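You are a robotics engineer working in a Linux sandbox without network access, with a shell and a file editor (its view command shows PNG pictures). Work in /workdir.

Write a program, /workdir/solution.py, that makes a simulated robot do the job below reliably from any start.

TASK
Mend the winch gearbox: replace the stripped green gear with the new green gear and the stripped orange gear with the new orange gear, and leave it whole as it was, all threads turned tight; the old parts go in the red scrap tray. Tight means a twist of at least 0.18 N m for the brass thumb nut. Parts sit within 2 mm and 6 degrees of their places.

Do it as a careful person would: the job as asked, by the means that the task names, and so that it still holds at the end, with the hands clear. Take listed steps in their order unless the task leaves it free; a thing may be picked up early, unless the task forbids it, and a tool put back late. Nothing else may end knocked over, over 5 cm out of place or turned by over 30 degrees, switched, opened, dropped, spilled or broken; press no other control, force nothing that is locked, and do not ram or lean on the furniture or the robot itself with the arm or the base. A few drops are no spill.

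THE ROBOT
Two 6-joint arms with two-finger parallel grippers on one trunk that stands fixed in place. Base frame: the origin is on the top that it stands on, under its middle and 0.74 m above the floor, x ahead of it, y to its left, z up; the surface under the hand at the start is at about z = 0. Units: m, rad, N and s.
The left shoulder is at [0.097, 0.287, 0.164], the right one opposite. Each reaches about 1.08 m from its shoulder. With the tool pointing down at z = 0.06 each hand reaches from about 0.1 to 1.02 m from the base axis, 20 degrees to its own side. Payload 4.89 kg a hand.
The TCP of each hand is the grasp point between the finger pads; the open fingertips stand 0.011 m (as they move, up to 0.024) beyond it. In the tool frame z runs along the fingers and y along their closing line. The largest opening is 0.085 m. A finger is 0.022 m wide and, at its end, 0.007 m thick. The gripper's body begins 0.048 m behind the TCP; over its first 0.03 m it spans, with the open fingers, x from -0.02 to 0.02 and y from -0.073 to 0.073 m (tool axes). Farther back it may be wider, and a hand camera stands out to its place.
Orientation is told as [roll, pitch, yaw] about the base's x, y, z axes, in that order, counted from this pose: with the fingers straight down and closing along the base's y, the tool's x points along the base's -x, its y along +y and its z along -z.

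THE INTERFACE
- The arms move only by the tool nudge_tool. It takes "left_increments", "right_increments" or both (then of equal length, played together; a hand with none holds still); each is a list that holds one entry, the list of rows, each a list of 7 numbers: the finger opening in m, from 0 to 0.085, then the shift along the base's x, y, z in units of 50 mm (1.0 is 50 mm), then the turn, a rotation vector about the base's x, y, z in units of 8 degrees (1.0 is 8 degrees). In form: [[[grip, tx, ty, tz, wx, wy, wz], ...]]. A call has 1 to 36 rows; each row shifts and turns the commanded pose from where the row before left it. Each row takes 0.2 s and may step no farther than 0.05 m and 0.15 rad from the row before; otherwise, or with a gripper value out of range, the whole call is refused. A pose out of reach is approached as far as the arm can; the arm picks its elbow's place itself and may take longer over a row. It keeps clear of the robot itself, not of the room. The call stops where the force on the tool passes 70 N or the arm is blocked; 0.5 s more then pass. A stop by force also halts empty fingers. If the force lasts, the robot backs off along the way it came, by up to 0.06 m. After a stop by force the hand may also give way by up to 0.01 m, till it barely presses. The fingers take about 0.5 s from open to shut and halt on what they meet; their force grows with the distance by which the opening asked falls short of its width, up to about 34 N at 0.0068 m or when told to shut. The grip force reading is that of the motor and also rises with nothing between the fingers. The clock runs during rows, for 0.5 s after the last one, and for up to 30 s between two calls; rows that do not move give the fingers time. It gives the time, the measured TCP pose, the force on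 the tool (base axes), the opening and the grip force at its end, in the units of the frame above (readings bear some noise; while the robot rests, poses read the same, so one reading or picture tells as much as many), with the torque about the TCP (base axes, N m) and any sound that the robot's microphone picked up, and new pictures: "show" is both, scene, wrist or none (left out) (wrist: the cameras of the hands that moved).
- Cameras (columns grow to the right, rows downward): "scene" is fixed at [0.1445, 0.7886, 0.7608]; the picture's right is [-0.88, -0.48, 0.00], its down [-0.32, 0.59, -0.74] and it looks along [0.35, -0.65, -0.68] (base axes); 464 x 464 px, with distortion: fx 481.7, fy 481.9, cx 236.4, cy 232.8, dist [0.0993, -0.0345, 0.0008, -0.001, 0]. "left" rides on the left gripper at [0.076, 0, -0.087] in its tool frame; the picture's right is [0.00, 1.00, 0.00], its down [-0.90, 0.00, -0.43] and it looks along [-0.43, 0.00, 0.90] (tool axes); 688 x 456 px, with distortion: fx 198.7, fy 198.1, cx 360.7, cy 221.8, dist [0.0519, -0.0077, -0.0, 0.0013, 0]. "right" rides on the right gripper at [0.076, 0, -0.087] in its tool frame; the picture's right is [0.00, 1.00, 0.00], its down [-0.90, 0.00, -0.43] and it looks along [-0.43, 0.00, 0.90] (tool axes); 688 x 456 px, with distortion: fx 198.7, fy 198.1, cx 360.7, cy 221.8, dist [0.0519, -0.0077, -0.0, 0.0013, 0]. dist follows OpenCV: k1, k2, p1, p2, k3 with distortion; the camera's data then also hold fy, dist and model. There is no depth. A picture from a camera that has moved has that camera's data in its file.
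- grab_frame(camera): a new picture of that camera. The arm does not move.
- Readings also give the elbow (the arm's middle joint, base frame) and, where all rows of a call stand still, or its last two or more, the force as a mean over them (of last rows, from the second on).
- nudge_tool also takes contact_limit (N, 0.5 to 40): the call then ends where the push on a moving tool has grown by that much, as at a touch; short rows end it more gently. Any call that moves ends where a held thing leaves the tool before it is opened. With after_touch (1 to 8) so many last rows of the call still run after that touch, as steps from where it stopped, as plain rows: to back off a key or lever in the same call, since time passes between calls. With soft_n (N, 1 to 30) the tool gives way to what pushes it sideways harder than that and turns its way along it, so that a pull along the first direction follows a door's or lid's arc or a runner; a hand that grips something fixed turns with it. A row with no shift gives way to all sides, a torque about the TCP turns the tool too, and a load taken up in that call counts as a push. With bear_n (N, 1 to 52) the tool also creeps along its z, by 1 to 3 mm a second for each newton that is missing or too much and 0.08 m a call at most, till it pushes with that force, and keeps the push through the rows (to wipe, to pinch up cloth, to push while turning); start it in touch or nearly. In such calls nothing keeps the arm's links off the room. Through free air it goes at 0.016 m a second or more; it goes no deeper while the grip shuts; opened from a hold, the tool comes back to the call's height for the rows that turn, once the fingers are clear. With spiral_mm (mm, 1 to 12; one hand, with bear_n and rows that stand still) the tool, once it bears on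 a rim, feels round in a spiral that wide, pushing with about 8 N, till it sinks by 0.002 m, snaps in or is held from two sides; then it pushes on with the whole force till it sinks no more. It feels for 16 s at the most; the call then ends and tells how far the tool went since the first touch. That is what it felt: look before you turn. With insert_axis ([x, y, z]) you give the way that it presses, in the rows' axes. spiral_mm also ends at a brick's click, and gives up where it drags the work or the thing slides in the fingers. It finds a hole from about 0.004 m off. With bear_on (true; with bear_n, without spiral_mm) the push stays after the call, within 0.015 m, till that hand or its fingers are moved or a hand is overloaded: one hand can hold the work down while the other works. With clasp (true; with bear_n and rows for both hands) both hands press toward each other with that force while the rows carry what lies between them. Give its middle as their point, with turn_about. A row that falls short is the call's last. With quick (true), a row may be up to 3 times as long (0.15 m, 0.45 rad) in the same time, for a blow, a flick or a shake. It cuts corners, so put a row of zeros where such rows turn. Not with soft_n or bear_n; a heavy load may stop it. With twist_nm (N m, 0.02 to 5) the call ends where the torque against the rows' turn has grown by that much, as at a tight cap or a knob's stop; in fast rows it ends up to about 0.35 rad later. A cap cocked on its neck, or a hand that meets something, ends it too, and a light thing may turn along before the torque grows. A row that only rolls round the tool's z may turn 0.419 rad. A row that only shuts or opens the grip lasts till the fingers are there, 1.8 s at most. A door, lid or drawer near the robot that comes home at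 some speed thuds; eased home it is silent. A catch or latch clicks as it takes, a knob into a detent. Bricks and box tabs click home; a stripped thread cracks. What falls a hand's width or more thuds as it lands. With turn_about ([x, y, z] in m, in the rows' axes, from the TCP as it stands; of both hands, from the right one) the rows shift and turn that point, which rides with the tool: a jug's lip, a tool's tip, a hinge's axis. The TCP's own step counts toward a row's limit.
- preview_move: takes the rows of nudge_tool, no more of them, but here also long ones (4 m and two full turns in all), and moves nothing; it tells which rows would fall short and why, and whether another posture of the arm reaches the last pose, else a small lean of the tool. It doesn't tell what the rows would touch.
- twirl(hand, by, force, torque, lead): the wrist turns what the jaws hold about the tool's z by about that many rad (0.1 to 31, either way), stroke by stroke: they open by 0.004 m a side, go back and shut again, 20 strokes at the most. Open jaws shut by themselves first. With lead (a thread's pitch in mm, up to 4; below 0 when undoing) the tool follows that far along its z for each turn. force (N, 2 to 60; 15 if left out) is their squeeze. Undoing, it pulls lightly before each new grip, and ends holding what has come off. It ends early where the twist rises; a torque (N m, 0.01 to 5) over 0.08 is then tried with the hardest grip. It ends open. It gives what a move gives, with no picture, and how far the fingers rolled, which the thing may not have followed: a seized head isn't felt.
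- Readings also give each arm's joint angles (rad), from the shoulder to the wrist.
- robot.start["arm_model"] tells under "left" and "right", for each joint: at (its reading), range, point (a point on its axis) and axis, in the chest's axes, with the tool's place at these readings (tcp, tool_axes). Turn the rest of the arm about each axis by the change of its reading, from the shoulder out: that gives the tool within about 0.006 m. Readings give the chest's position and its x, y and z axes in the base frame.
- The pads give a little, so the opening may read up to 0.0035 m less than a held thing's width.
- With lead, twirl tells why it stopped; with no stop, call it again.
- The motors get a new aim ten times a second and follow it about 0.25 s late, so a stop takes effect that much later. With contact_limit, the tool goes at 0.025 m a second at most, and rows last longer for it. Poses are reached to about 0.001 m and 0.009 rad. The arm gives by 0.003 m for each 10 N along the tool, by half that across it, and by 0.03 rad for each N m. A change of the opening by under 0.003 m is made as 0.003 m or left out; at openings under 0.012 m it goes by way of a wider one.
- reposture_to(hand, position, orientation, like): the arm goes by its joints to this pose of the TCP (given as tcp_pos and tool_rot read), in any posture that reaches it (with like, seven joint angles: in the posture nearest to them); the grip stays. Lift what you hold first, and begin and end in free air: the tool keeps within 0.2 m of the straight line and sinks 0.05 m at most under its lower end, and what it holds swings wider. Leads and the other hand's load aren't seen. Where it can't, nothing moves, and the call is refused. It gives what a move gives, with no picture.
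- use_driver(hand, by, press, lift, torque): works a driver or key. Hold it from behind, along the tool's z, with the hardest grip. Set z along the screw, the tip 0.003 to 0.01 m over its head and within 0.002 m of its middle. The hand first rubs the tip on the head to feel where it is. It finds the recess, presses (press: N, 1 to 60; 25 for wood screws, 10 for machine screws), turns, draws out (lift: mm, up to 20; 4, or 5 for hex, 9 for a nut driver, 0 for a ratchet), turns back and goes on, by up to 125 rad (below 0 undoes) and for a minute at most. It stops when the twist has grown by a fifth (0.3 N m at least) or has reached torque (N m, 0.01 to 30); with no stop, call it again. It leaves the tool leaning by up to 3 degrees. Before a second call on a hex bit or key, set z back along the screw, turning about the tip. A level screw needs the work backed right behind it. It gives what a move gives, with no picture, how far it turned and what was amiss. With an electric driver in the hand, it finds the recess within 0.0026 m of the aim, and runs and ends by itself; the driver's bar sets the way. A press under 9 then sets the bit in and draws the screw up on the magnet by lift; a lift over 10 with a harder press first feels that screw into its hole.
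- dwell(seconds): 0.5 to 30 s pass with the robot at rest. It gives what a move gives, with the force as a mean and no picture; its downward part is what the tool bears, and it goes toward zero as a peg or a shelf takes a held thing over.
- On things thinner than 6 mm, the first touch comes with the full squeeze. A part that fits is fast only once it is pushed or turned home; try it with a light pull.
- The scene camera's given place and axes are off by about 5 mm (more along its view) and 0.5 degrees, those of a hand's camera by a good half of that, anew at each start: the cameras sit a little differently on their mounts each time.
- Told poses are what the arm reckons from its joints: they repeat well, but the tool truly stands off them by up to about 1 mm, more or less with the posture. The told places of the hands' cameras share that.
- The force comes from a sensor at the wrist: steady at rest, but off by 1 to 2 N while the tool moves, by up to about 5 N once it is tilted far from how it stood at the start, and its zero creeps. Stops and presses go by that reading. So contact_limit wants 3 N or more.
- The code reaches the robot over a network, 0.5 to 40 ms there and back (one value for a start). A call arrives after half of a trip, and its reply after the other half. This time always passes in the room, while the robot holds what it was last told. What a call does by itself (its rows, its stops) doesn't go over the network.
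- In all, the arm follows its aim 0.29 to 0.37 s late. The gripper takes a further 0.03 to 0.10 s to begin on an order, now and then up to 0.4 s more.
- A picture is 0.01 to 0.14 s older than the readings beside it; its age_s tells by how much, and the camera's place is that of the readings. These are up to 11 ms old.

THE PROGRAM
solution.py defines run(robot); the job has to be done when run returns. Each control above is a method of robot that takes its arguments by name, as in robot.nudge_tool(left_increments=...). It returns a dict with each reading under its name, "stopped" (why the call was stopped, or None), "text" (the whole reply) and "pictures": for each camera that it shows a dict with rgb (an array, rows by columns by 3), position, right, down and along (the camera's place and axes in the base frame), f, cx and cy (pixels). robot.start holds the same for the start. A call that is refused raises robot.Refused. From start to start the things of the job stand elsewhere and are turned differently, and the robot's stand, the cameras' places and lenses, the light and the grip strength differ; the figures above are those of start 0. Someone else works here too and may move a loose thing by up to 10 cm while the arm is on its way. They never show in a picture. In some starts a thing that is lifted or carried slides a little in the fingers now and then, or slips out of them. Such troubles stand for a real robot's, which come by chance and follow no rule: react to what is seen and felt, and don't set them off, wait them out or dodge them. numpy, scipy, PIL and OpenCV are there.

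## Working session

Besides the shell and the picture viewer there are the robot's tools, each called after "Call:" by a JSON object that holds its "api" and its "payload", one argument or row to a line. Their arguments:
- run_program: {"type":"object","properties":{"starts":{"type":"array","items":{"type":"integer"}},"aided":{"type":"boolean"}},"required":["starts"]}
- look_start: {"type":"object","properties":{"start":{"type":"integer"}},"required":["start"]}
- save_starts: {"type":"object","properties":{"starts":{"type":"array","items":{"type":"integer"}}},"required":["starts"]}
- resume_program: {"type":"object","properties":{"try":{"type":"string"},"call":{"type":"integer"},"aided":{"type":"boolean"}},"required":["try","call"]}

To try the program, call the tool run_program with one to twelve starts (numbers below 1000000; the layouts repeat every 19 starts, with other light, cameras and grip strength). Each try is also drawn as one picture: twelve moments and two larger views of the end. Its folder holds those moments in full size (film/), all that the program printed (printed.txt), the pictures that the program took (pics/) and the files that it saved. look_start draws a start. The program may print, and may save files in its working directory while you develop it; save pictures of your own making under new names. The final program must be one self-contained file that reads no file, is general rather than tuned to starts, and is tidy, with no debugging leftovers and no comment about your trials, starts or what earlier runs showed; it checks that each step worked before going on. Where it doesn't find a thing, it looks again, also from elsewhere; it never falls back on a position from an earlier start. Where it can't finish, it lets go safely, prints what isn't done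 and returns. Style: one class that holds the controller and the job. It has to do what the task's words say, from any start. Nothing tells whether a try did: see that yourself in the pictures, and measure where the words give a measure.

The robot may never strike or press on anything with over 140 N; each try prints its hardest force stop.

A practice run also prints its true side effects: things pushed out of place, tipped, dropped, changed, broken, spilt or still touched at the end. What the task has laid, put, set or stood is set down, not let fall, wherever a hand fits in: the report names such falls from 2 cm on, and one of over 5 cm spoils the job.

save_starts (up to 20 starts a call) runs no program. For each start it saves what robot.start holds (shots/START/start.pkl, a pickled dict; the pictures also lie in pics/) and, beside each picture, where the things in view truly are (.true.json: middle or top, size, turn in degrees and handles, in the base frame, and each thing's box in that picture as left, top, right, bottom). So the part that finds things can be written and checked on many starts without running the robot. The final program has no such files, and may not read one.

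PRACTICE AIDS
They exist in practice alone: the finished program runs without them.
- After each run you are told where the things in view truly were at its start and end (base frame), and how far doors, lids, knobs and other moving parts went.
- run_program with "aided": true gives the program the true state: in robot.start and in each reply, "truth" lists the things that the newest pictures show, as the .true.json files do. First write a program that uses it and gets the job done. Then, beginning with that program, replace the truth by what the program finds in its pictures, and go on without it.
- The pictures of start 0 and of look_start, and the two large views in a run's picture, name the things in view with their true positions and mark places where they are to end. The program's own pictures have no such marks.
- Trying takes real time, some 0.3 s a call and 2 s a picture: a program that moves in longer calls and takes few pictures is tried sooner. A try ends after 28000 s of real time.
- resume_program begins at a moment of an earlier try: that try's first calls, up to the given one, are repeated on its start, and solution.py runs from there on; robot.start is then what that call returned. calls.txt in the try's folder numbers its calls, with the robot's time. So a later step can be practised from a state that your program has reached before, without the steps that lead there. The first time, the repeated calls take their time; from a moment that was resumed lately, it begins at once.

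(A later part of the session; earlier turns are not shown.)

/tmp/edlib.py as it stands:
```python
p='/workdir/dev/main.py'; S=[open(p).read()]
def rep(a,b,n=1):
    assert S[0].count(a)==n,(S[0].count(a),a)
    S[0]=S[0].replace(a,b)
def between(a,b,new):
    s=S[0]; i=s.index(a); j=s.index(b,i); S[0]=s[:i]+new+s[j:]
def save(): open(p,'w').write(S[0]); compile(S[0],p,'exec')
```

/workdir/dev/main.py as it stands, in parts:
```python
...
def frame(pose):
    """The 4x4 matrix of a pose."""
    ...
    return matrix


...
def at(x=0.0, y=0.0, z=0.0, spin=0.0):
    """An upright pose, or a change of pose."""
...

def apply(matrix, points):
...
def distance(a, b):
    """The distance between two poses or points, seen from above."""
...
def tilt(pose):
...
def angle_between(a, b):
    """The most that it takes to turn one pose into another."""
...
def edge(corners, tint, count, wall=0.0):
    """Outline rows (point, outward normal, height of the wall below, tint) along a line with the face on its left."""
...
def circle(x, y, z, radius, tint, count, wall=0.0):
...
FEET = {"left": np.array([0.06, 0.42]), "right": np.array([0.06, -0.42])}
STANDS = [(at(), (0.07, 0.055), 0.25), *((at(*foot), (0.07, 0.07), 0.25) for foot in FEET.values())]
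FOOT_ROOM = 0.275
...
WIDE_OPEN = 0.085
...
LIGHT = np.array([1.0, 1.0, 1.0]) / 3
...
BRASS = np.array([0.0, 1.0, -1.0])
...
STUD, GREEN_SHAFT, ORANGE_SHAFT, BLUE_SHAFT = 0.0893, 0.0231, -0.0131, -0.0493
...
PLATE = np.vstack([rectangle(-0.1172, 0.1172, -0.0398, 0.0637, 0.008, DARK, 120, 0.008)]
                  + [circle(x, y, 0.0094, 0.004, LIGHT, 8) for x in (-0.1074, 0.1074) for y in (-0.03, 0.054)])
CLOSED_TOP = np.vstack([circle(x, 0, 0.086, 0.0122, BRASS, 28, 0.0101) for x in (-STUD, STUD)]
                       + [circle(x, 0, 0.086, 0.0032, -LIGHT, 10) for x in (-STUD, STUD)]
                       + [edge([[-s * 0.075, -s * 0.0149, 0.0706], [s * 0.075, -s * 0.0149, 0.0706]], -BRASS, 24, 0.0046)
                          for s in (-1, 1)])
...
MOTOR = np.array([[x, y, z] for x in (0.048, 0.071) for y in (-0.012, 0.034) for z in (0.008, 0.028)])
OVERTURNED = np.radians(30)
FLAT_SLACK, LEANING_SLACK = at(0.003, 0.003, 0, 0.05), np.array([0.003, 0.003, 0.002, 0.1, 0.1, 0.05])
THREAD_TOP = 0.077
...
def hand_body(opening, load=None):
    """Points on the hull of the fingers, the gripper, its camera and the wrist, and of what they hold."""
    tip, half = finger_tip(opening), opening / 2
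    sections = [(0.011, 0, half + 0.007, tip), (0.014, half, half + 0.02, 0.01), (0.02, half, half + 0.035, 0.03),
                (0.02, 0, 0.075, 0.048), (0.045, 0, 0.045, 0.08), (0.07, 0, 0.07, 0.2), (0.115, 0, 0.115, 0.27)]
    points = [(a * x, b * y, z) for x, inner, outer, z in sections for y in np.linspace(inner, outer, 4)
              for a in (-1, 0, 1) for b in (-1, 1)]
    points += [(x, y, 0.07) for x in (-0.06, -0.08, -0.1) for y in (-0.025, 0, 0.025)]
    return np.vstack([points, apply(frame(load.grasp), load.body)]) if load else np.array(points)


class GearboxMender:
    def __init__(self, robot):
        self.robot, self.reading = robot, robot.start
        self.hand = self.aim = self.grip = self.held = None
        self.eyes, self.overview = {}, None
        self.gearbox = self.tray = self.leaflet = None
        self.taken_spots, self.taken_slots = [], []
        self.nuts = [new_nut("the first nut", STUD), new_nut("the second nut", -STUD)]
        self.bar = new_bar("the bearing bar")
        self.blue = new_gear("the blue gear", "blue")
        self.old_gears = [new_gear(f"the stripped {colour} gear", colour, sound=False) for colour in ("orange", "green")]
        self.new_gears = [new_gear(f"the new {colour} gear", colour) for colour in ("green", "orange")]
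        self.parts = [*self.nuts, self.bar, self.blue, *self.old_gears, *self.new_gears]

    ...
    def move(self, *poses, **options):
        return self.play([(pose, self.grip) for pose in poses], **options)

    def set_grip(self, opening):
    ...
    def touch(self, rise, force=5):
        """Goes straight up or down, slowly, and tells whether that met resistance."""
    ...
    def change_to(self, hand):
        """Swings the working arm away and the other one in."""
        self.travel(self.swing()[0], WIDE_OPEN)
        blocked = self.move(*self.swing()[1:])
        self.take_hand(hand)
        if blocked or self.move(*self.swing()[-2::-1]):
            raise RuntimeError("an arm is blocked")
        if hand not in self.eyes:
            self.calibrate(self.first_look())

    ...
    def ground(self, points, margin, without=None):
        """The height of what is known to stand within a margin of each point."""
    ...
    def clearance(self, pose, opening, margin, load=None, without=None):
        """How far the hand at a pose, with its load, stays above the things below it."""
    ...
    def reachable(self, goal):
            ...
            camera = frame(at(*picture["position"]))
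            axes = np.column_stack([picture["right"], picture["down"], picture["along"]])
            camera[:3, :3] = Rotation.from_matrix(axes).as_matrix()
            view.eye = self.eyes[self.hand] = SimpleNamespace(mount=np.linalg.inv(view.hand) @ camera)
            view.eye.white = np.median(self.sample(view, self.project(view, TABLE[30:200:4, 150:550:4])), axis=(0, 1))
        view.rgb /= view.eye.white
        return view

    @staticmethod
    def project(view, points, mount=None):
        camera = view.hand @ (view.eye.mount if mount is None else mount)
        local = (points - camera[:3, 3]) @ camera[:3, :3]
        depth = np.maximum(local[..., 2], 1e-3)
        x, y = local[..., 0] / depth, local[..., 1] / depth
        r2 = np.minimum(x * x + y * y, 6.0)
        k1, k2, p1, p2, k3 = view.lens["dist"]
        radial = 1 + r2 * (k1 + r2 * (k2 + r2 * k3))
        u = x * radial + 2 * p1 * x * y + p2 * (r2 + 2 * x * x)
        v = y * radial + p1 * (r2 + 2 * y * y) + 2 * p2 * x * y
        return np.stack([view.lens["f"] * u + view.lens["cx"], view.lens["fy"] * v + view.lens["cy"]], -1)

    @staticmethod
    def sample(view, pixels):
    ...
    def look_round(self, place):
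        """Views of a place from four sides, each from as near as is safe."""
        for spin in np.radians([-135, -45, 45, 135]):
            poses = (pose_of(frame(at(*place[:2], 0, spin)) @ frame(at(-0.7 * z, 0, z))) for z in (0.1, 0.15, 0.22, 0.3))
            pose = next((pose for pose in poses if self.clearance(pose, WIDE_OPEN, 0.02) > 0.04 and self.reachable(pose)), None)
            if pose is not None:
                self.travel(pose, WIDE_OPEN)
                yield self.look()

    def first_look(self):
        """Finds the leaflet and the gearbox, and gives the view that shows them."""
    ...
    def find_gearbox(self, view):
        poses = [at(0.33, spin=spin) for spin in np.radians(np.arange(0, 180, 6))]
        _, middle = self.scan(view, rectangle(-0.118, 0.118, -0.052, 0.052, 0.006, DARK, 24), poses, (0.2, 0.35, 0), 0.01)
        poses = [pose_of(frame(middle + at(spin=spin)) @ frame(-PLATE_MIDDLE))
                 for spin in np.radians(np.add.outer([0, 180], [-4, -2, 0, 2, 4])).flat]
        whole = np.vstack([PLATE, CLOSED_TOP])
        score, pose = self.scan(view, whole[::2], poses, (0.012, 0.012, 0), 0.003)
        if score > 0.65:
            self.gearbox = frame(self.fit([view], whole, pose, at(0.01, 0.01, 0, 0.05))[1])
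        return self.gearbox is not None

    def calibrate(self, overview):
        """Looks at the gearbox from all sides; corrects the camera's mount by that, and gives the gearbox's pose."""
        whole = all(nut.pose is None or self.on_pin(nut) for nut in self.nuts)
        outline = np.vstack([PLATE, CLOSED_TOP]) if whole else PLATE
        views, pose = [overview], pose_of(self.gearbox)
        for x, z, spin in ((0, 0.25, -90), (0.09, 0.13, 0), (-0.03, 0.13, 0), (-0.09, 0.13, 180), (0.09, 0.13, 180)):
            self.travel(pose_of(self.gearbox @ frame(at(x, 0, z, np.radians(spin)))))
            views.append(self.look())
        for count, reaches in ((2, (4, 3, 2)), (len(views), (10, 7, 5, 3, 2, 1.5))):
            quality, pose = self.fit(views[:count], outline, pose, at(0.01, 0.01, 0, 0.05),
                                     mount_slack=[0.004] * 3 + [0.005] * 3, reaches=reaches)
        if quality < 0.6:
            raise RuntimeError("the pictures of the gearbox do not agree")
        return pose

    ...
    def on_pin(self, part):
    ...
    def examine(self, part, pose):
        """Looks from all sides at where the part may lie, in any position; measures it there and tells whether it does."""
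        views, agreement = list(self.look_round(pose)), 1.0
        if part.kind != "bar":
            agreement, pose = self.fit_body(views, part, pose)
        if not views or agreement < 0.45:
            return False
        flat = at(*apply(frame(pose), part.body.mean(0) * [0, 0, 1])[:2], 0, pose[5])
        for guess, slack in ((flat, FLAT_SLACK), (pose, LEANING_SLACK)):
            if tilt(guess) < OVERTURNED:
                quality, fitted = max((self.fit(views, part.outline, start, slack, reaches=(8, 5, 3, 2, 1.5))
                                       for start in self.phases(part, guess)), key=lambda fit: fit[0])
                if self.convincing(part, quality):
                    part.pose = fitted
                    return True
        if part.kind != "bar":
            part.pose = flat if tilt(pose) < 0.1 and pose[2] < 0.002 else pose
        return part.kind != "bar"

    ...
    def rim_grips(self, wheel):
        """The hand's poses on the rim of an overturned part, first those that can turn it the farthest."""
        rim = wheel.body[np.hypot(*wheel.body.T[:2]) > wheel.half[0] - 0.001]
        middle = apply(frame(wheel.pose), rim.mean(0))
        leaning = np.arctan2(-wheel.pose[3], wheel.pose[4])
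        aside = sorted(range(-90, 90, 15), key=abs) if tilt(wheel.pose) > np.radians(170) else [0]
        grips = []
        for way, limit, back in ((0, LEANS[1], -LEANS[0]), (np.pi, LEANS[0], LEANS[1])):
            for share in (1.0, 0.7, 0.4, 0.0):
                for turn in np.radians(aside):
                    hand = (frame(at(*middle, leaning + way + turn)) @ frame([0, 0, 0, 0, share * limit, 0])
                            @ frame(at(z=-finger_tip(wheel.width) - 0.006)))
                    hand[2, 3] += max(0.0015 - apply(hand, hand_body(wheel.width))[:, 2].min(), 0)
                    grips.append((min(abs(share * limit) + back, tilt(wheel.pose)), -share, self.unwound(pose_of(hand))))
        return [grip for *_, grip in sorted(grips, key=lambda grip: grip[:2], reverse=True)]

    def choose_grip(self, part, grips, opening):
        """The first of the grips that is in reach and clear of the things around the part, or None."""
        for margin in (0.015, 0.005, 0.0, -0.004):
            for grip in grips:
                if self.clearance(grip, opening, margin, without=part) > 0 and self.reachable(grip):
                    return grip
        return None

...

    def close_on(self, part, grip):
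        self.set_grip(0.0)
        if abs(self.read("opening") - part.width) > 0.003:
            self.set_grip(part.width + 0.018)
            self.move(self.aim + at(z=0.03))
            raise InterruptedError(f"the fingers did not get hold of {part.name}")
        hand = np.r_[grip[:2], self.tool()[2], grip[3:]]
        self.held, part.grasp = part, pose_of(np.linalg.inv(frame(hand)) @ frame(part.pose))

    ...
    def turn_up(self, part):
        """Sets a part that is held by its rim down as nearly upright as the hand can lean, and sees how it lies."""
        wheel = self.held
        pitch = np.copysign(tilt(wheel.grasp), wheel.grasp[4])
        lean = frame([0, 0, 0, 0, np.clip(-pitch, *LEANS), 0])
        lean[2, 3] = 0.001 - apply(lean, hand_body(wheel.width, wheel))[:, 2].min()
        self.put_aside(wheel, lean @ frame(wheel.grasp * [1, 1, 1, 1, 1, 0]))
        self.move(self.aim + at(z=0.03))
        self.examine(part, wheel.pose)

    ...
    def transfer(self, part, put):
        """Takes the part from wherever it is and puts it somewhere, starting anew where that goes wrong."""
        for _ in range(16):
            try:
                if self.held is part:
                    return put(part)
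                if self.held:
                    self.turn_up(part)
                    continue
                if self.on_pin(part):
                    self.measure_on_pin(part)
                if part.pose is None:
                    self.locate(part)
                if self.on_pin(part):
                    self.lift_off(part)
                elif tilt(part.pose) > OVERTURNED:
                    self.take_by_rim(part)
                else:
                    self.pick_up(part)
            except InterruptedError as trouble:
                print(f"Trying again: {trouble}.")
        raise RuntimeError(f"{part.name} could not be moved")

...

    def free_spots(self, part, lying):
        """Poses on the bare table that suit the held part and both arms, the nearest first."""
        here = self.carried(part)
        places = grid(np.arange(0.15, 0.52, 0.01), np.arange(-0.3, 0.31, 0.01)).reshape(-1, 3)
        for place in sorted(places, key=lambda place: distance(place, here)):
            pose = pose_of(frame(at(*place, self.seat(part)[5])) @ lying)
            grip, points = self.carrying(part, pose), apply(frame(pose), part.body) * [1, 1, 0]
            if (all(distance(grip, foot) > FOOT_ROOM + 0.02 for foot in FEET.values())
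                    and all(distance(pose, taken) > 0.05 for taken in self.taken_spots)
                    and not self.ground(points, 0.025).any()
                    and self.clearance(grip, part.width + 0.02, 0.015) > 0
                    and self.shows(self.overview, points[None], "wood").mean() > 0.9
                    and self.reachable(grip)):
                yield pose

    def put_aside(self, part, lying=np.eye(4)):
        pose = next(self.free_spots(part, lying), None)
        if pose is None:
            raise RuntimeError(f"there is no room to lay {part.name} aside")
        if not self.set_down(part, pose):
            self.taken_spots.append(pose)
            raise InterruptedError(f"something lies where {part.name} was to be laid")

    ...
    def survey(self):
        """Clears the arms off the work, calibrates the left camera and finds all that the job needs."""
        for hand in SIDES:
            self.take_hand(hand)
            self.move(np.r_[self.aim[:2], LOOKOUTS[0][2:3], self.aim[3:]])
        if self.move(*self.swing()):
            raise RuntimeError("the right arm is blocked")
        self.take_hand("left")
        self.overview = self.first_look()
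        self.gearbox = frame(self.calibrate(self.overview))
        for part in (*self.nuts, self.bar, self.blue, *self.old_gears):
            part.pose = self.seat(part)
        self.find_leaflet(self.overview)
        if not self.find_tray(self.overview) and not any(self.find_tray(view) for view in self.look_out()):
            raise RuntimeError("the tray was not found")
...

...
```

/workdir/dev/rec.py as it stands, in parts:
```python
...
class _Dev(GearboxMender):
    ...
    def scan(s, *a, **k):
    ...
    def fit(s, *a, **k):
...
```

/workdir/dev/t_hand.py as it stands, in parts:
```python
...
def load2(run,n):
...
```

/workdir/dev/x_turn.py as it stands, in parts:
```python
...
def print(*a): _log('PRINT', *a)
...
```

```bash
cd /workdir && cat > /tmp/ed.py <<'E'
from edlib import *
rep("STANDS = [(at(), (0.07, 0.055), 0.25), *((at(*foot), (0.07, 0.07), 0.25) for foot in FEET.values())]",
    "STANDS = [(at(), (0.06, 0.055), 0.15), *((at(*foot), (0.07, 0.07), 0.15) for foot in FEET.values())]")
rep('''OVERTURNED = np.radians(30)
''','')
rep('''                (0.02, 0, 0.075, 0.048), (0.045, 0, 0.045, 0.08), (0.07, 0, 0.07, 0.2), (0.115, 0, 0.115, 0.27)]
''','''                (0.02, 0, 0.075, 0.048), (0.03, 0, 0.06, 0.065), (0.115, 0, 0.115, 0.27)]
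    sections += [(size, 0, size, z) for size, z in zip(np.linspace(0.045, 0.07, 7), np.linspace(0.08, 0.2, 7))]
''')
rep('''if self.clearance(pose, WIDE_OPEN, 0.02) > 0.04 and self.reachable(pose)), None)''','''
                         if pose[0] > 0.1 and self.clearance(pose, WIDE_OPEN, 0.02) > 0.04 and self.reachable(pose)), None)''')
rep("for pose in poses \n","for pose in poses\n")
rep('''    def calibrate(self, overview):''','''    def calibrate(self, overview, outline):''')
rep('''        whole = all(nut.pose is None or self.on_pin(nut) for nut in self.nuts)
        outline = np.vstack([PLATE, CLOSED_TOP]) if whole else PLATE
''','')
rep("self.calibrate(self.first_look())","self.calibrate(self.first_look(), PLATE)")
rep("self.calibrate(self.overview))","self.calibrate(self.overview, CLOSED_GEARBOX))")
rep('''        whole = np.vstack([PLATE, CLOSED_TOP])
        score, pose = self.scan(view, whole[::2], poses''','''        score, pose = self.scan(view, CLOSED_GEARBOX[::2], poses''')
rep("self.fit([view], whole, pose","self.fit([view], CLOSED_GEARBOX, pose")
between('CLOSED_TOP = ','NUT = ','''CLOSED_GEARBOX = np.vstack(
    [PLATE]
    + [circle(x, 0, 0.086, 0.0122, BRASS, 28, 0.0101) for x in (-STUD, STUD)]
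    + [circle(x, 0, 0.086, 0.0032, -LIGHT, 10) for x in (-STUD, STUD)]
    + [edge([[-s * 0.075, -s * 0.0149, 0.0706], [s * 0.075, -s * 0.0149, 0.0706]], -BRASS, 24, 0.0046) for s in (-1, 1)])
''')
rep('''    @staticmethod
    def convincing(''','''    @staticmethod
    def overturned(part, pose):
        """Whether the part leans too much for its usual grip."""
        return tilt(pose) > (0.12 if part.kind == "nut" else 0.55)

    @staticmethod
    def convincing(''')
rep("            if tilt(guess) < OVERTURNED:","            if not self.overturned(part, guess):")
rep("elif tilt(part.pose) > OVERTURNED:","elif self.overturned(part, part.pose):")
rep('''        middle = apply(frame(wheel.pose), rim.mean(0))
''','''        middle, floor = apply(frame(wheel.pose), rim.mean(0)), max(apply(frame(wheel.pose), wheel.body)[:, 2].min(), 0)
''')
rep("if tilt(wheel.pose) > np.radians(170) else [0]","if np.sin(tilt(wheel.pose)) < 0.2 else [0]")
rep("hand[2, 3] += max(0.0015 - apply(","hand[2, 3] += max(floor + 0.0015 - apply(")
between('''        """The first of the grips that is in reach and''','''    def close_on(''','''        """The least crowded of the grips that are in reach and have not failed yet, or None."""
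        def crowding(grip):
            return sum(self.clearance(grip, opening, margin, without=part) <= 0 for margin in (0.015, 0.005, 0, -0.004))

        for grip in sorted(grips, key=crowding):
            failed = any(distance(grip, other) < 0.005 and angle_between(grip, other) < 0.4 for other in self.failed_grips)
            if not failed and self.clearance(grip, opening, 0, without=part) > -0.04 and self.reachable(grip):
                return grip
        return None

    def go_round(self, part, grip):
        """Lowers the open fingers to either side of the part."""
        if self.move(grip + at(z=0.02), contact_limit=8) or self.touch(grip[2] - self.aim[2]):
            self.failed_grips.append(grip)
            self.move(self.aim + at(z=0.03))
            raise InterruptedError(f"the fingers met something on their way down to {part.name}")

''')
rep("self.taken_spots, self.taken_slots = [], []","self.taken_spots, self.taken_slots, self.failed_grips = [], [], []")
rep('''    def free_spots(self, part, lying):
        """Poses on the bare table that suit the held part and both arms, the nearest first."""''','''    def free_spots(self, part, lying, room):
        """Poses on the bare table, with some room around, that suit the held part and both arms, the nearest first."""''')
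rep("not self.ground(points, 0.025).any()","not self.ground(points, room).any()")
rep('''    def put_aside(self, part, lying=np.eye(4)):
        pose = next(self.free_spots(part, lying), None)
''','''    def put_aside(self, part, lying=np.eye(4), rooms=(0.025,)):
        pose = next((pose for room in rooms for pose in self.free_spots(part, lying, room)), None)
''')
rep("lean @ frame(wheel.grasp * [1, 1, 1, 1, 1, 0]))","lean @ frame(wheel.grasp * [1, 1, 1, 1, 1, 0]), rooms=(0.1, 0.06, 0.025))")
save()
E
(cd /tmp && python3 ed.py) && cat dev/main.py dev/rec.py dev/x_turn.py > solution.py && cat > /tmp/t.py <<'E'
import sys,time; sys.path.insert(0,'/workdir/dev')
from t_hand import *
m,v=load2('020_start124/',166)
t=time.time()
for _ in range(100): m.clearance(at(0.3,0,0.1),0.04,0.015,None)
print('clearance ms',(time.time()-t)*10, len(hand_body(0.04)))
t=time.time()
for _ in range(100): m.ground(np.zeros((96,3)),0.1)
print('ground ms',(time.time()-t)*10)
E
python3 /tmp/t.py
```

```text
clearance ms 0.7193994522094727 321
ground ms 0.46035289764404297
```

Call:
{"api": "run_program", "payload": {
  "starts": [127,128,129,130,131,132],
  "aided": true
}}

```text
start 127: the program ran to its end; ended at 1739 s after 1017 calls; force stops 0; side effects: none; picture: runs/021_start127/film.png
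truly, at the start (base frame, m): bearing bar middle [0.28, 0.034, 0.076], turned -90.0 degrees; green gear middle [0.381, 0.21, 0.017], turned 120.0 degrees; orange gear middle [0.14, 0.27, 0.013], turned 115.0 degrees; blue gear middle [0.28, -0.015, 0.057], turned -90.0 degrees; brass thumb nut middle [0.28, 0.124, 0.078], turned -90.0 degrees; brass thumb nut middle [0.28, -0.055, 0.078], turned -90.0 degrees; stripped green gear middle [0.282, 0.058, 0.048], turned -90.0 degrees; stripped orange gear middle [0.282, 0.022, 0.053], turned -90.0 degrees; red scrap tray inside top [0.26, -0.25, 0.004], turned -90.0 degrees; gearbox leaflet middle [0.55, -0.03, 0.133], turned -92.0 degrees
truly, at the end (base frame, m):

start 128: the program ran to its end; ended at 2436 s after 1465 calls; force stops 0; side effects: gb gear0 on the floor; picture: runs/021_start128/film.png
truly, at the start (base frame, m): bearing bar middle [0.28, -0.065, 0.076], turned -90.0 degrees; green gear middle [0.342, 0.121, 0.017], turned 162.0 degrees; orange gear middle [0.384, 0.007, 0.013], turned 55.0 degrees; blue gear middle [0.28, -0.114, 0.057], turned -90.0 degrees; brass thumb nut middle [0.28, 0.024, 0.078], turned -90.0 degrees; brass thumb nut middle [0.28, -0.155, 0.078], turned -90.0 degrees; stripped green gear middle [0.282, -0.042, 0.048], turned -90.0 degrees; stripped orange gear middle [0.282, -0.078, 0.053], turned -90.0 degrees; gearbox leaflet middle [0.555, -0.062, 0.133], turned -93.0 degrees; maze wall middle [0.432, -0.741, 0.018], turned -90.0 degrees; maze wall middle [0.386, -0.741, 0.018], turned -90.0 degrees
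truly, at the end (base frame, m): bearing bar middle [0.34, -0.073, 0.01], turned 92.0 degrees; green gear middle [-0.36, 0.148, -0.723], turned -120.0 degrees; orange gear middle [0.159, -0.02, 0.013], turned -116.0 degrees; blue gear middle [0.316, -0.134, 0.019], turned -62.0 degrees; brass thumb nut middle [0.452, 0.097, 0.013], turned 176.0 degrees; brass thumb nut middle [0.32, 0.279, 0.008], turned -121.0 degrees; red scrap tray middle [0.26, -0.35, 0.015], turned -90.0 degrees; gearbox leaflet middle [0.559, -0.064, 0.133], turned -94.0 degrees

start 129: the program ran to its end; ended at 1525 s after 984 calls; force stops 0; side effects: gb nut1 on the floor; picture: runs/021_start129/film.png
truly, at the start (base frame, m): bearing bar middle [0.28, -0.015, 0.076], turned -90.0 degrees; green gear middle [0.141, 0.131, 0.017], turned 125.0 degrees; orange gear middle [0.384, -0.047, 0.013], turned -76.0 degrees; blue gear middle [0.28, -0.064, 0.057], turned -90.0 degrees; brass thumb nut middle [0.28, 0.074, 0.078], turned -90.0 degrees; brass thumb nut middle [0.28, -0.105, 0.078], turned -90.0 degrees; stripped green gear middle [0.282, 0.008, 0.048], turned -90.0 degrees; stripped orange gear middle [0.282, -0.028, 0.053], turned -90.0 degrees; gearbox leaflet middle [0.557, 0.066, 0.133], turned -90.0 degrees; red scrap tray middle [0.26, -0.3, 0.015], turned -90.0 degrees
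truly, at the end (base frame, m): bearing bar middle [0.208, 0.153, 0.015], turned 81.0 degrees; green gear middle [0.158, -0.071, 0.017], turned -130.0 degrees; orange gear middle [0.16, 0.089, 0.015], turned -89.0 degrees; blue gear middle [0.347, -0.058, 0.008], turned 28.0 degrees; brass thumb nut middle [0.411, -0.078, 0.013], turned 123.0 degrees; gearbox leaflet middle [0.557, 0.066, 0.133], turned -90.0 degrees; red scrap tray middle [0.26, -0.3, 0.015], turned -90.0 degrees

start 130: the program ran to its end; ended at 1513 s after 943 calls; force stops 0; side effects: none; picture: runs/021_start130/film.png
truly, at the start (base frame, m): bearing bar middle [0.33, -0.016, 0.076], turned -90.0 degrees; green gear middle [0.307, 0.2, 0.017], turned -72.0 degrees; orange gear middle [0.22, 0.21, 0.013], turned -24.0 degrees; blue gear middle [0.33, -0.065, 0.057], turned -90.0 degrees; brass thumb nut middle [0.33, 0.074, 0.078], turned -90.0 degrees; brass thumb nut middle [0.33, -0.105, 0.078], turned -90.0 degrees; stripped green gear middle [0.332, 0.008, 0.048], turned -90.0 degrees; stripped orange gear middle [0.332, -0.028, 0.053], turned -90.0 degrees; red scrap tray inside top [0.31, -0.3, 0.004], turned -90.0 degrees; gearbox leaflet middle [0.559, -0.039, 0.133], turned -86.0 degrees; red scrap tray middle [0.31, -0.3, 0.015], turned -90.0 degrees
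truly, at the end (base frame, m): bearing bar middle [0.21, -0.171, 0.01], turned -90.0 degrees; orange gear middle [0.42, -0.24, 0.013], turned -178.0 degrees; blue gear middle [0.44, 0.219, 0.008], turned 70.0 degrees; brass thumb nut middle [0.411, -0.161, 0.008], turned 2.0 degrees; stripped green gear middle [0.333, -0.31, 0.021], turned -91.0 degrees; stripped orange gear middle [0.289, -0.267, 0.017], turned -88.0 degrees; red scrap tray inside top [0.31, -0.311, 0.004], turned -88.0 degrees; red scrap tray middle [0.31, -0.311, 0.015], turned -88.0 degrees; gearbox leaflet middle [0.559, -0.039, 0.133], turned -86.0 degrees; maze post middle [0.245, -0.624, 0.018], turned -90.0 degrees

start 131: the program ran to its end; ended at 1339 s after 772 calls; force stops 0; side effects: gb nut0 on the floor; gb nut1 on the floor; picture: runs/021_start131/film.png
truly, at the start (base frame, m): bearing bar middle [0.28, -0.016, 0.076], turned -90.0 degrees; green gear middle [0.142, -0.008, 0.017], turned 83.0 degrees; orange gear middle [0.123, 0.204, 0.013], turned 55.0 degrees; blue gear middle [0.28, -0.065, 0.057], turned -90.0 degrees; brass thumb nut middle [0.28, 0.074, 0.078], turned -90.0 degrees; brass thumb nut middle [0.28, -0.105, 0.078], turned -90.0 degrees; stripped green gear middle [0.282, 0.008, 0.048], turned -90.0 degrees; stripped orange gear middle [0.282, -0.028, 0.053], turned -90.0 degrees; red scrap tray inside top [0.26, -0.3, 0.004], turned -90.0 degrees; gearbox leaflet middle [0.549, -0.068, 0.133], turned -88.0 degrees; red scrap tray middle [0.26, -0.3, 0.015], turned -90.0 degrees
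truly, at the end (base frame, m): bearing bar middle [0.361, 0.11, 0.01], turned -90.0 degrees; orange gear middle [0.16, -0.051, 0.013], turned 91.0 degrees; blue gear middle [0.159, -0.141, 0.008], turned -15.0 degrees; stripped green gear middle [0.284, -0.3, 0.021], turned -90.0 degrees; stripped orange gear middle [0.24, -0.257, 0.017], turned -90.0 degrees; red scrap tray inside top [0.26, -0.301, 0.004], turned -90.0 degrees; red scrap tray middle [0.26, -0.301, 0.015], turned -90.0 degrees; gearbox leaflet middle [0.549, -0.068, 0.133], turned -88.0 degrees

start 132: the program ran to its end; ended at 2058 s after 1286 calls; force stops 0; side effects: none; picture: runs/021_start132/film.png
truly, at the start (base frame, m): bearing bar middle [0.33, 0.084, 0.076], turned -90.0 degrees; green gear middle [0.205, 0.039, 0.017], turned -40.0 degrees; orange gear middle [0.4, 0.167, 0.013], turned -173.0 degrees; blue gear middle [0.33, 0.035, 0.057], turned -90.0 degrees; brass thumb nut middle [0.33, 0.174, 0.078], turned -90.0 degrees; brass thumb nut middle [0.33, -0.005, 0.078], turned -90.0 degrees; stripped green gear middle [0.332, 0.108, 0.048], turned -90.0 degrees; stripped orange gear middle [0.332, 0.072, 0.053], turned -90.0 degrees; red scrap tray inside top [0.31, -0.2, 0.004], turned -90.0 degrees; gearbox leaflet middle [0.58, -0.006, 0.133], turned -79.0 degrees; red scrap tray middle [0.31, -0.2, 0.015], turned -90.0 degrees
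truly, at the end (base frame, m): bearing bar middle [0.213, 0.196, 0.01], turned 47.0 degrees; green gear middle [0.17, 0.011, 0.017], turned 44.0 degrees; orange gear middle [0.199, 0.089, 0.013], turned 179.0 degrees; blue gear middle [0.44, 0.29, 0.008], turned -179.0 degrees; brass thumb nut middle [0.33, 0.289, 0.008], turned 60.0 degrees; brass thumb nut middle [0.181, -0.091, 0.008], turned -179.0 degrees; stripped green gear middle [0.334, -0.202, 0.021], turned -90.0 degrees; stripped orange gear middle [0.291, -0.159, 0.017], turned -90.0 degrees; red scrap tray inside top [0.31, -0.202, 0.004], turned -90.0 degrees; red scrap tray middle [0.31, -0.202, 0.015], turned -90.0 degrees; gearbox leaflet middle [0.58, -0.006, 0.133], turned -79.0 degrees
```

```bash
cd /workdir && cat > dev/res.py <<'E'
import sys,glob,re
ok=0
for f in sorted(glob.glob('/workdir/runs/%s_*/log.txt'%sys.argv[1])):
    pr=[]
    for l in open(f):
        if l.startswith('PRINT'): pr.append(re.sub(r' (the|to the|of the) (new |stripped |first |second |bearing |blue ).*','',l[20:].strip())[:34])
        if l.startswith('Traceback'): print(f,'TRACEBACK')
        if l.startswith('RESULT'):
            if 'FAIL' in l or pr: print(f.split('/')[-2][9:],l[7:].split('=>')[0].strip()[:170],{p:pr.count(p) for p in pr})
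            else: ok+=1
            pr=[]
print('clean ok',ok)
E
python3 dev/res.py 021
```

```text
127 FAIL the second nut view 31 call 281 [-155.  100.] t0 z[0.0, 0.015] [ -6. -88.] t180 z[0.0, 0.015] the second nut could not be moved {}
127 FAIL the bearing bar view 63 call 513 [76. 33.] t0 z[0.03, 0.05] neither hand can get at the bearing bar {}
127 FAIL the blue gear view 97 call 649  there is no room to lay the blue gear aside {}
128 ok the first nut view 8 call 94 +155 [ 57. 132.] t180 z[0.0, 0.015] [-89.  -0.] t0 z[0.071, 0.086] {'the first nut slipped out of the f': 1}
128 FAIL the first nut view 33 call 265 [ 163. -172.] t90 z[-0.003, 0.029] [-89.  -0.] t0 z[0.071, 0.086] neither hand can get at the first nut {'the fingers met something on their': 5}
128 ok the second nut view 87 call 603 +213 [ 163. -172.] t90 z[-0.003, 0.029] [  5. -57.] t180 z[0.0, 0.015] {'the second nut slipped out of the ': 2}
128 FAIL the bearing bar view 122 call 831 [ -8. -54.] t23 z[0.0, 0.03] neither hand can get at the bearing bar {}
128 ok the blue gear view 147 call 940 +40 [124. -68.] t0 z[0.0, 0.016] {'the blue gear slipped out of the f': 1}
128 FAIL the blue gear view 158 call 996 [-51. -40.] t177 z[0.009, 0.029] the blue gear could not be moved {'the fingers did not get hold': 16}
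128 FAIL the new green gear view 193 call 1243 [213. 640.] t0 z[-0.74, -0.706] neither hand can get at the new green gear {'the new green gear slipped out of ': 1}
128 ok the new orange gear view 216 call 1341 +75 [22. 34.] t25 z[0.009, 0.055] {'the new orange gear slipped out of': 2}
129 FAIL the first nut view 8 call 94 [ -60. -128.] t90 z[-0.001, 0.027] [-90.   0.] t0 z[0.071, 0.086] neither hand can get at the first nut {'the fingers met something on their': 7, 'the fingers did not get hold': 1}
129 FAIL the second nut view 52 call 379 [ -63. -131.] t90 z[-0.001, 0.027] [459. 409.] t90 z[-0.743, -0.71] neither hand can get at the second nut {}
129 FAIL the bearing bar view 68 call 445 [168.  73.] t20 z[0.0, 0.029] neither hand can get at the bearing bar {}
129 FAIL the blue gear view 100 call 591 [-25. -70.] t180 z[0.0, 0.016] the blue gear could not be moved {'the fingers did not get hold': 15}
130 ok the blue gear view 82 call 590 +72 [161. -35.] t0 z[0.0, 0.016] {'the fingers did not get hold': 1, 'the blue gear is no longer where i': 1}
131 FAIL the first nut view 8 call 94 [957. 198.] t90 z[-0.743, -0.711] [-89.  -0.] t0 z[0.071, 0.086] neither hand can get at the first nut {}
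131 FAIL the second nut view 30 call 236 [957. 198.] t90 z[-0.743, -0.711] [762.   6.] t90 z[-0.74, -0.714] neither hand can get at the second nut {}
132 ok the first nut view 30 call 247 +161 [68. 49.] t172 z[0.026, 0.046] [-89.   0.] t0 z[0.071, 0.086] {'the fingers met something on their': 2}
132 ok the second nut view 69 call 533 +124 [205.   0.] t0 z[0.0, 0.015] [-165.   35.] t37 z[-0.004, 0.023] {'the fingers met something on their': 2}
132 FAIL the bearing bar view 95 call 672 [106. 101.] t121 z[-0.008, 0.028] neither hand can get at the bearing bar {}
132 ok the new green gear view 164 call 1001 +80 [143. -48.] t125 z[-0.02, 0.051] {'something lies where': 1}
clean ok 37
```

```bash
cd /workdir && cat > dev/seg.sh <<'E'
#!/bin/sh
# seg.sh RUN from to [pattern]
awk -v a=$2 -v b=$3 '/^  #[0-9]+ /{n=substr($1,2)+0} n>=a&&n<=b' /workdir/runs/$1/log.txt | grep "${4:-^[<>]\|fit_body\|STOP}" | sed 's/ *STOP stopped in row/ STOP/; s/(left hand): //' | cut -c1-${5:-140} | uniq
E
chmod +x dev/seg.sh; dev/seg.sh 021_start127 281 360 '^[<>]\|fit_body\|STOP\|fit n52' | head -40; echo; dev/seg.sh 021_start129 591 630 '^[<>]\|fit_body\|STOP\|fit n' | head -30
```

```text
> measure_on_pin the second nut (call 282)
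      fit n52 0.12 [279.7 -54.7 74.9 | 0.0 0.0 -90.0]
      fit n52 0.17 [278.9 -54.7 75.4 | 0.0 0.0 -90.0]
< measure_on_pin False None
> search the second nut (call 285)
> examine the second nut [366.1 28.7 0.0 | 0.0 0.0 0.0] (call 288)
      fit_body 0.90 [367.3 29.0 14.6 | -37.5 176.1 84.0] tilt 180 cpu 0.5
      fit n52 0.48 [366.9 28.9 0.0 | 0.0 0.0 56.1]
< examine True [367.3 29.0 14.6 | -37.5 176.1 84.0]
> take_by_rim the second nut (call 304)
> close_on the second nut [367.3 29.0 25.2 | 0.0 0.0 -168.0] (call 309)
> turn_up the second nut (call 311)
> set_down the second nut [370.0 -50.9 19.7 | -126.0 0.1 -90.0] (call 312)
  #314 t=569.1 l n14 contac=4 [370.5 -59.5 24.8 | -0.7 54.2 -90.8] F [0.0, 0.6, 2.6] Mz 0.01 op 0.0255 41.0 STOP 13 the force on the tool ch
> let_go (call 314)
> examine the second nut [370.5 -50.4 19.7 | -0.0 -0.0 162.6] (call 317)
      fit_body 0.94 [368.3 -29.6 14.7 | 154.6 92.1 -178.4] tilt 180 cpu 0.5
      fit n52 0.40 [366.6 -28.0 0.0 | 0.0 0.0 -178.4]
< examine True [368.3 -29.6 14.7 | 154.6 92.1 -178.4]
> take_by_rim the second nut (call 329)
> close_on the second nut [368.3 -29.6 25.2 | 0.0 0.0 -209.2] (call 334)
> turn_up the second nut (call 336)
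> set_down the second nut [370.0 -51.4 19.7 | -126.0 0.1 -30.0] (call 337)
  #339 t=615.4 l n14 contac=4 [371.2 -60.6 25.4 | 0.2 54.1 -90.2] F [0.2, 1.1, 3.0] Mz 0.03 op 0.0259 41.1 STOP 13 the force on the tool cha
> let_go (call 339)
> examine the second nut [371.3 -52.0 19.7 | -0.0 0.0 0.1] (call 342)
      fit_body 0.99 [369.4 -32.4 14.8 | -6.5 179.9 -175.9] tilt 180 cpu 0.5
      fit n52 0.39 [367.7 -30.3 0.0 | 0.0 0.0 -175.9]
< examine True [369.4 -32.4 14.8 | -6.5 179.9 -175.9]
> take_by_rim the second nut (call 354)
> close_on the second nut [369.4 -32.4 25.2 | 0.0 0.0 -177.9] (call 358)
> turn_up the second nut (call 360)
> set_down the second nut [370.0 -51.7 19.7 | -126.0 0.1 -90.0] (call 361)

> measure_on_pin the blue gear (call 592)
      fit n252 0.08 [280.3 -64.4 69.4 | 0.0 0.0 -90.5]
      fit n252 0.11 [280.6 -64.3 68.3 | 0.0 0.0 -90.6]
< measure_on_pin False None
> search the blue gear (call 595)
> examine the blue gear [350.9 -40.6 0.0 | 0.0 0.0 0.0] (call 598)
      fit_body 0.79 [349.7 -39.7 7.3 | 1.9 7.9 -0.2] tilt 8 cpu 0.5
      fit n252 0.35 [351.1 -40.2 0.0 | 0.0 0.0 4.1]
      fit n252 0.36 [350.8 -39.8 0.0 | 0.0 0.0 5.8]
      fit n252 0.38 [350.7 -39.7 0.0 | 0.0 0.0 5.6]
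      fit n252 0.31 [351.5 -40.2 0.0 | 0.0 0.0 8.1]
      fit n252 0.32 [353.1 -40.1 0.0 | 0.0 0.0 10.9]
      fit n252 0.37 [354.0 -40.0 0.0 | 0.0 0.0 12.0]
      fit n252 0.75 [350.5 -39.6 6.9 | -0.2 0.0 5.5]
      fit n252 0.74 [350.5 -39.6 6.9 | -0.2 0.0 5.5]
      fit n252 0.74 [350.5 -39.6 6.9 | -0.1 0.0 5.5]
      fit n252 0.74 [350.5 -39.6 6.9 | -0.2 0.0 5.5]
      fit n252 0.74 [350.5 -39.6 6.9 | -0.1 0.0 5.5]
      fit n252 0.43 [351.8 -38.5 5.3 | 2.1 4.1 9.4]
< examine True [350.5 -39.6 6.9 | -0.2 0.0 5.5]
> pick_up the blue gear (call 614)
> measure  the blue gear (call 618)
      fit n252 0.89 [350.8 -38.7 8.9 | 0.5 -0.6 5.7]
< measure True [350.8 -38.7 8.9 | 0.5 -0.6 5.7]
> close_on the blue gear [350.5 -39.0 41.4 | 0.5 -0.6 -90.0] (call 620)
<! close_on InterruptedError('the fingers did not get hold of the blue gear')
<! pick_up InterruptedError('the fingers did not get hold of the blue gear')
> pick_up the blue gear (call 623)
> measure  the blue gear (call 627)
      fit n252 0.89 [348.0 -38.7 8.4 | 0.6 -0.1 6.1]
```

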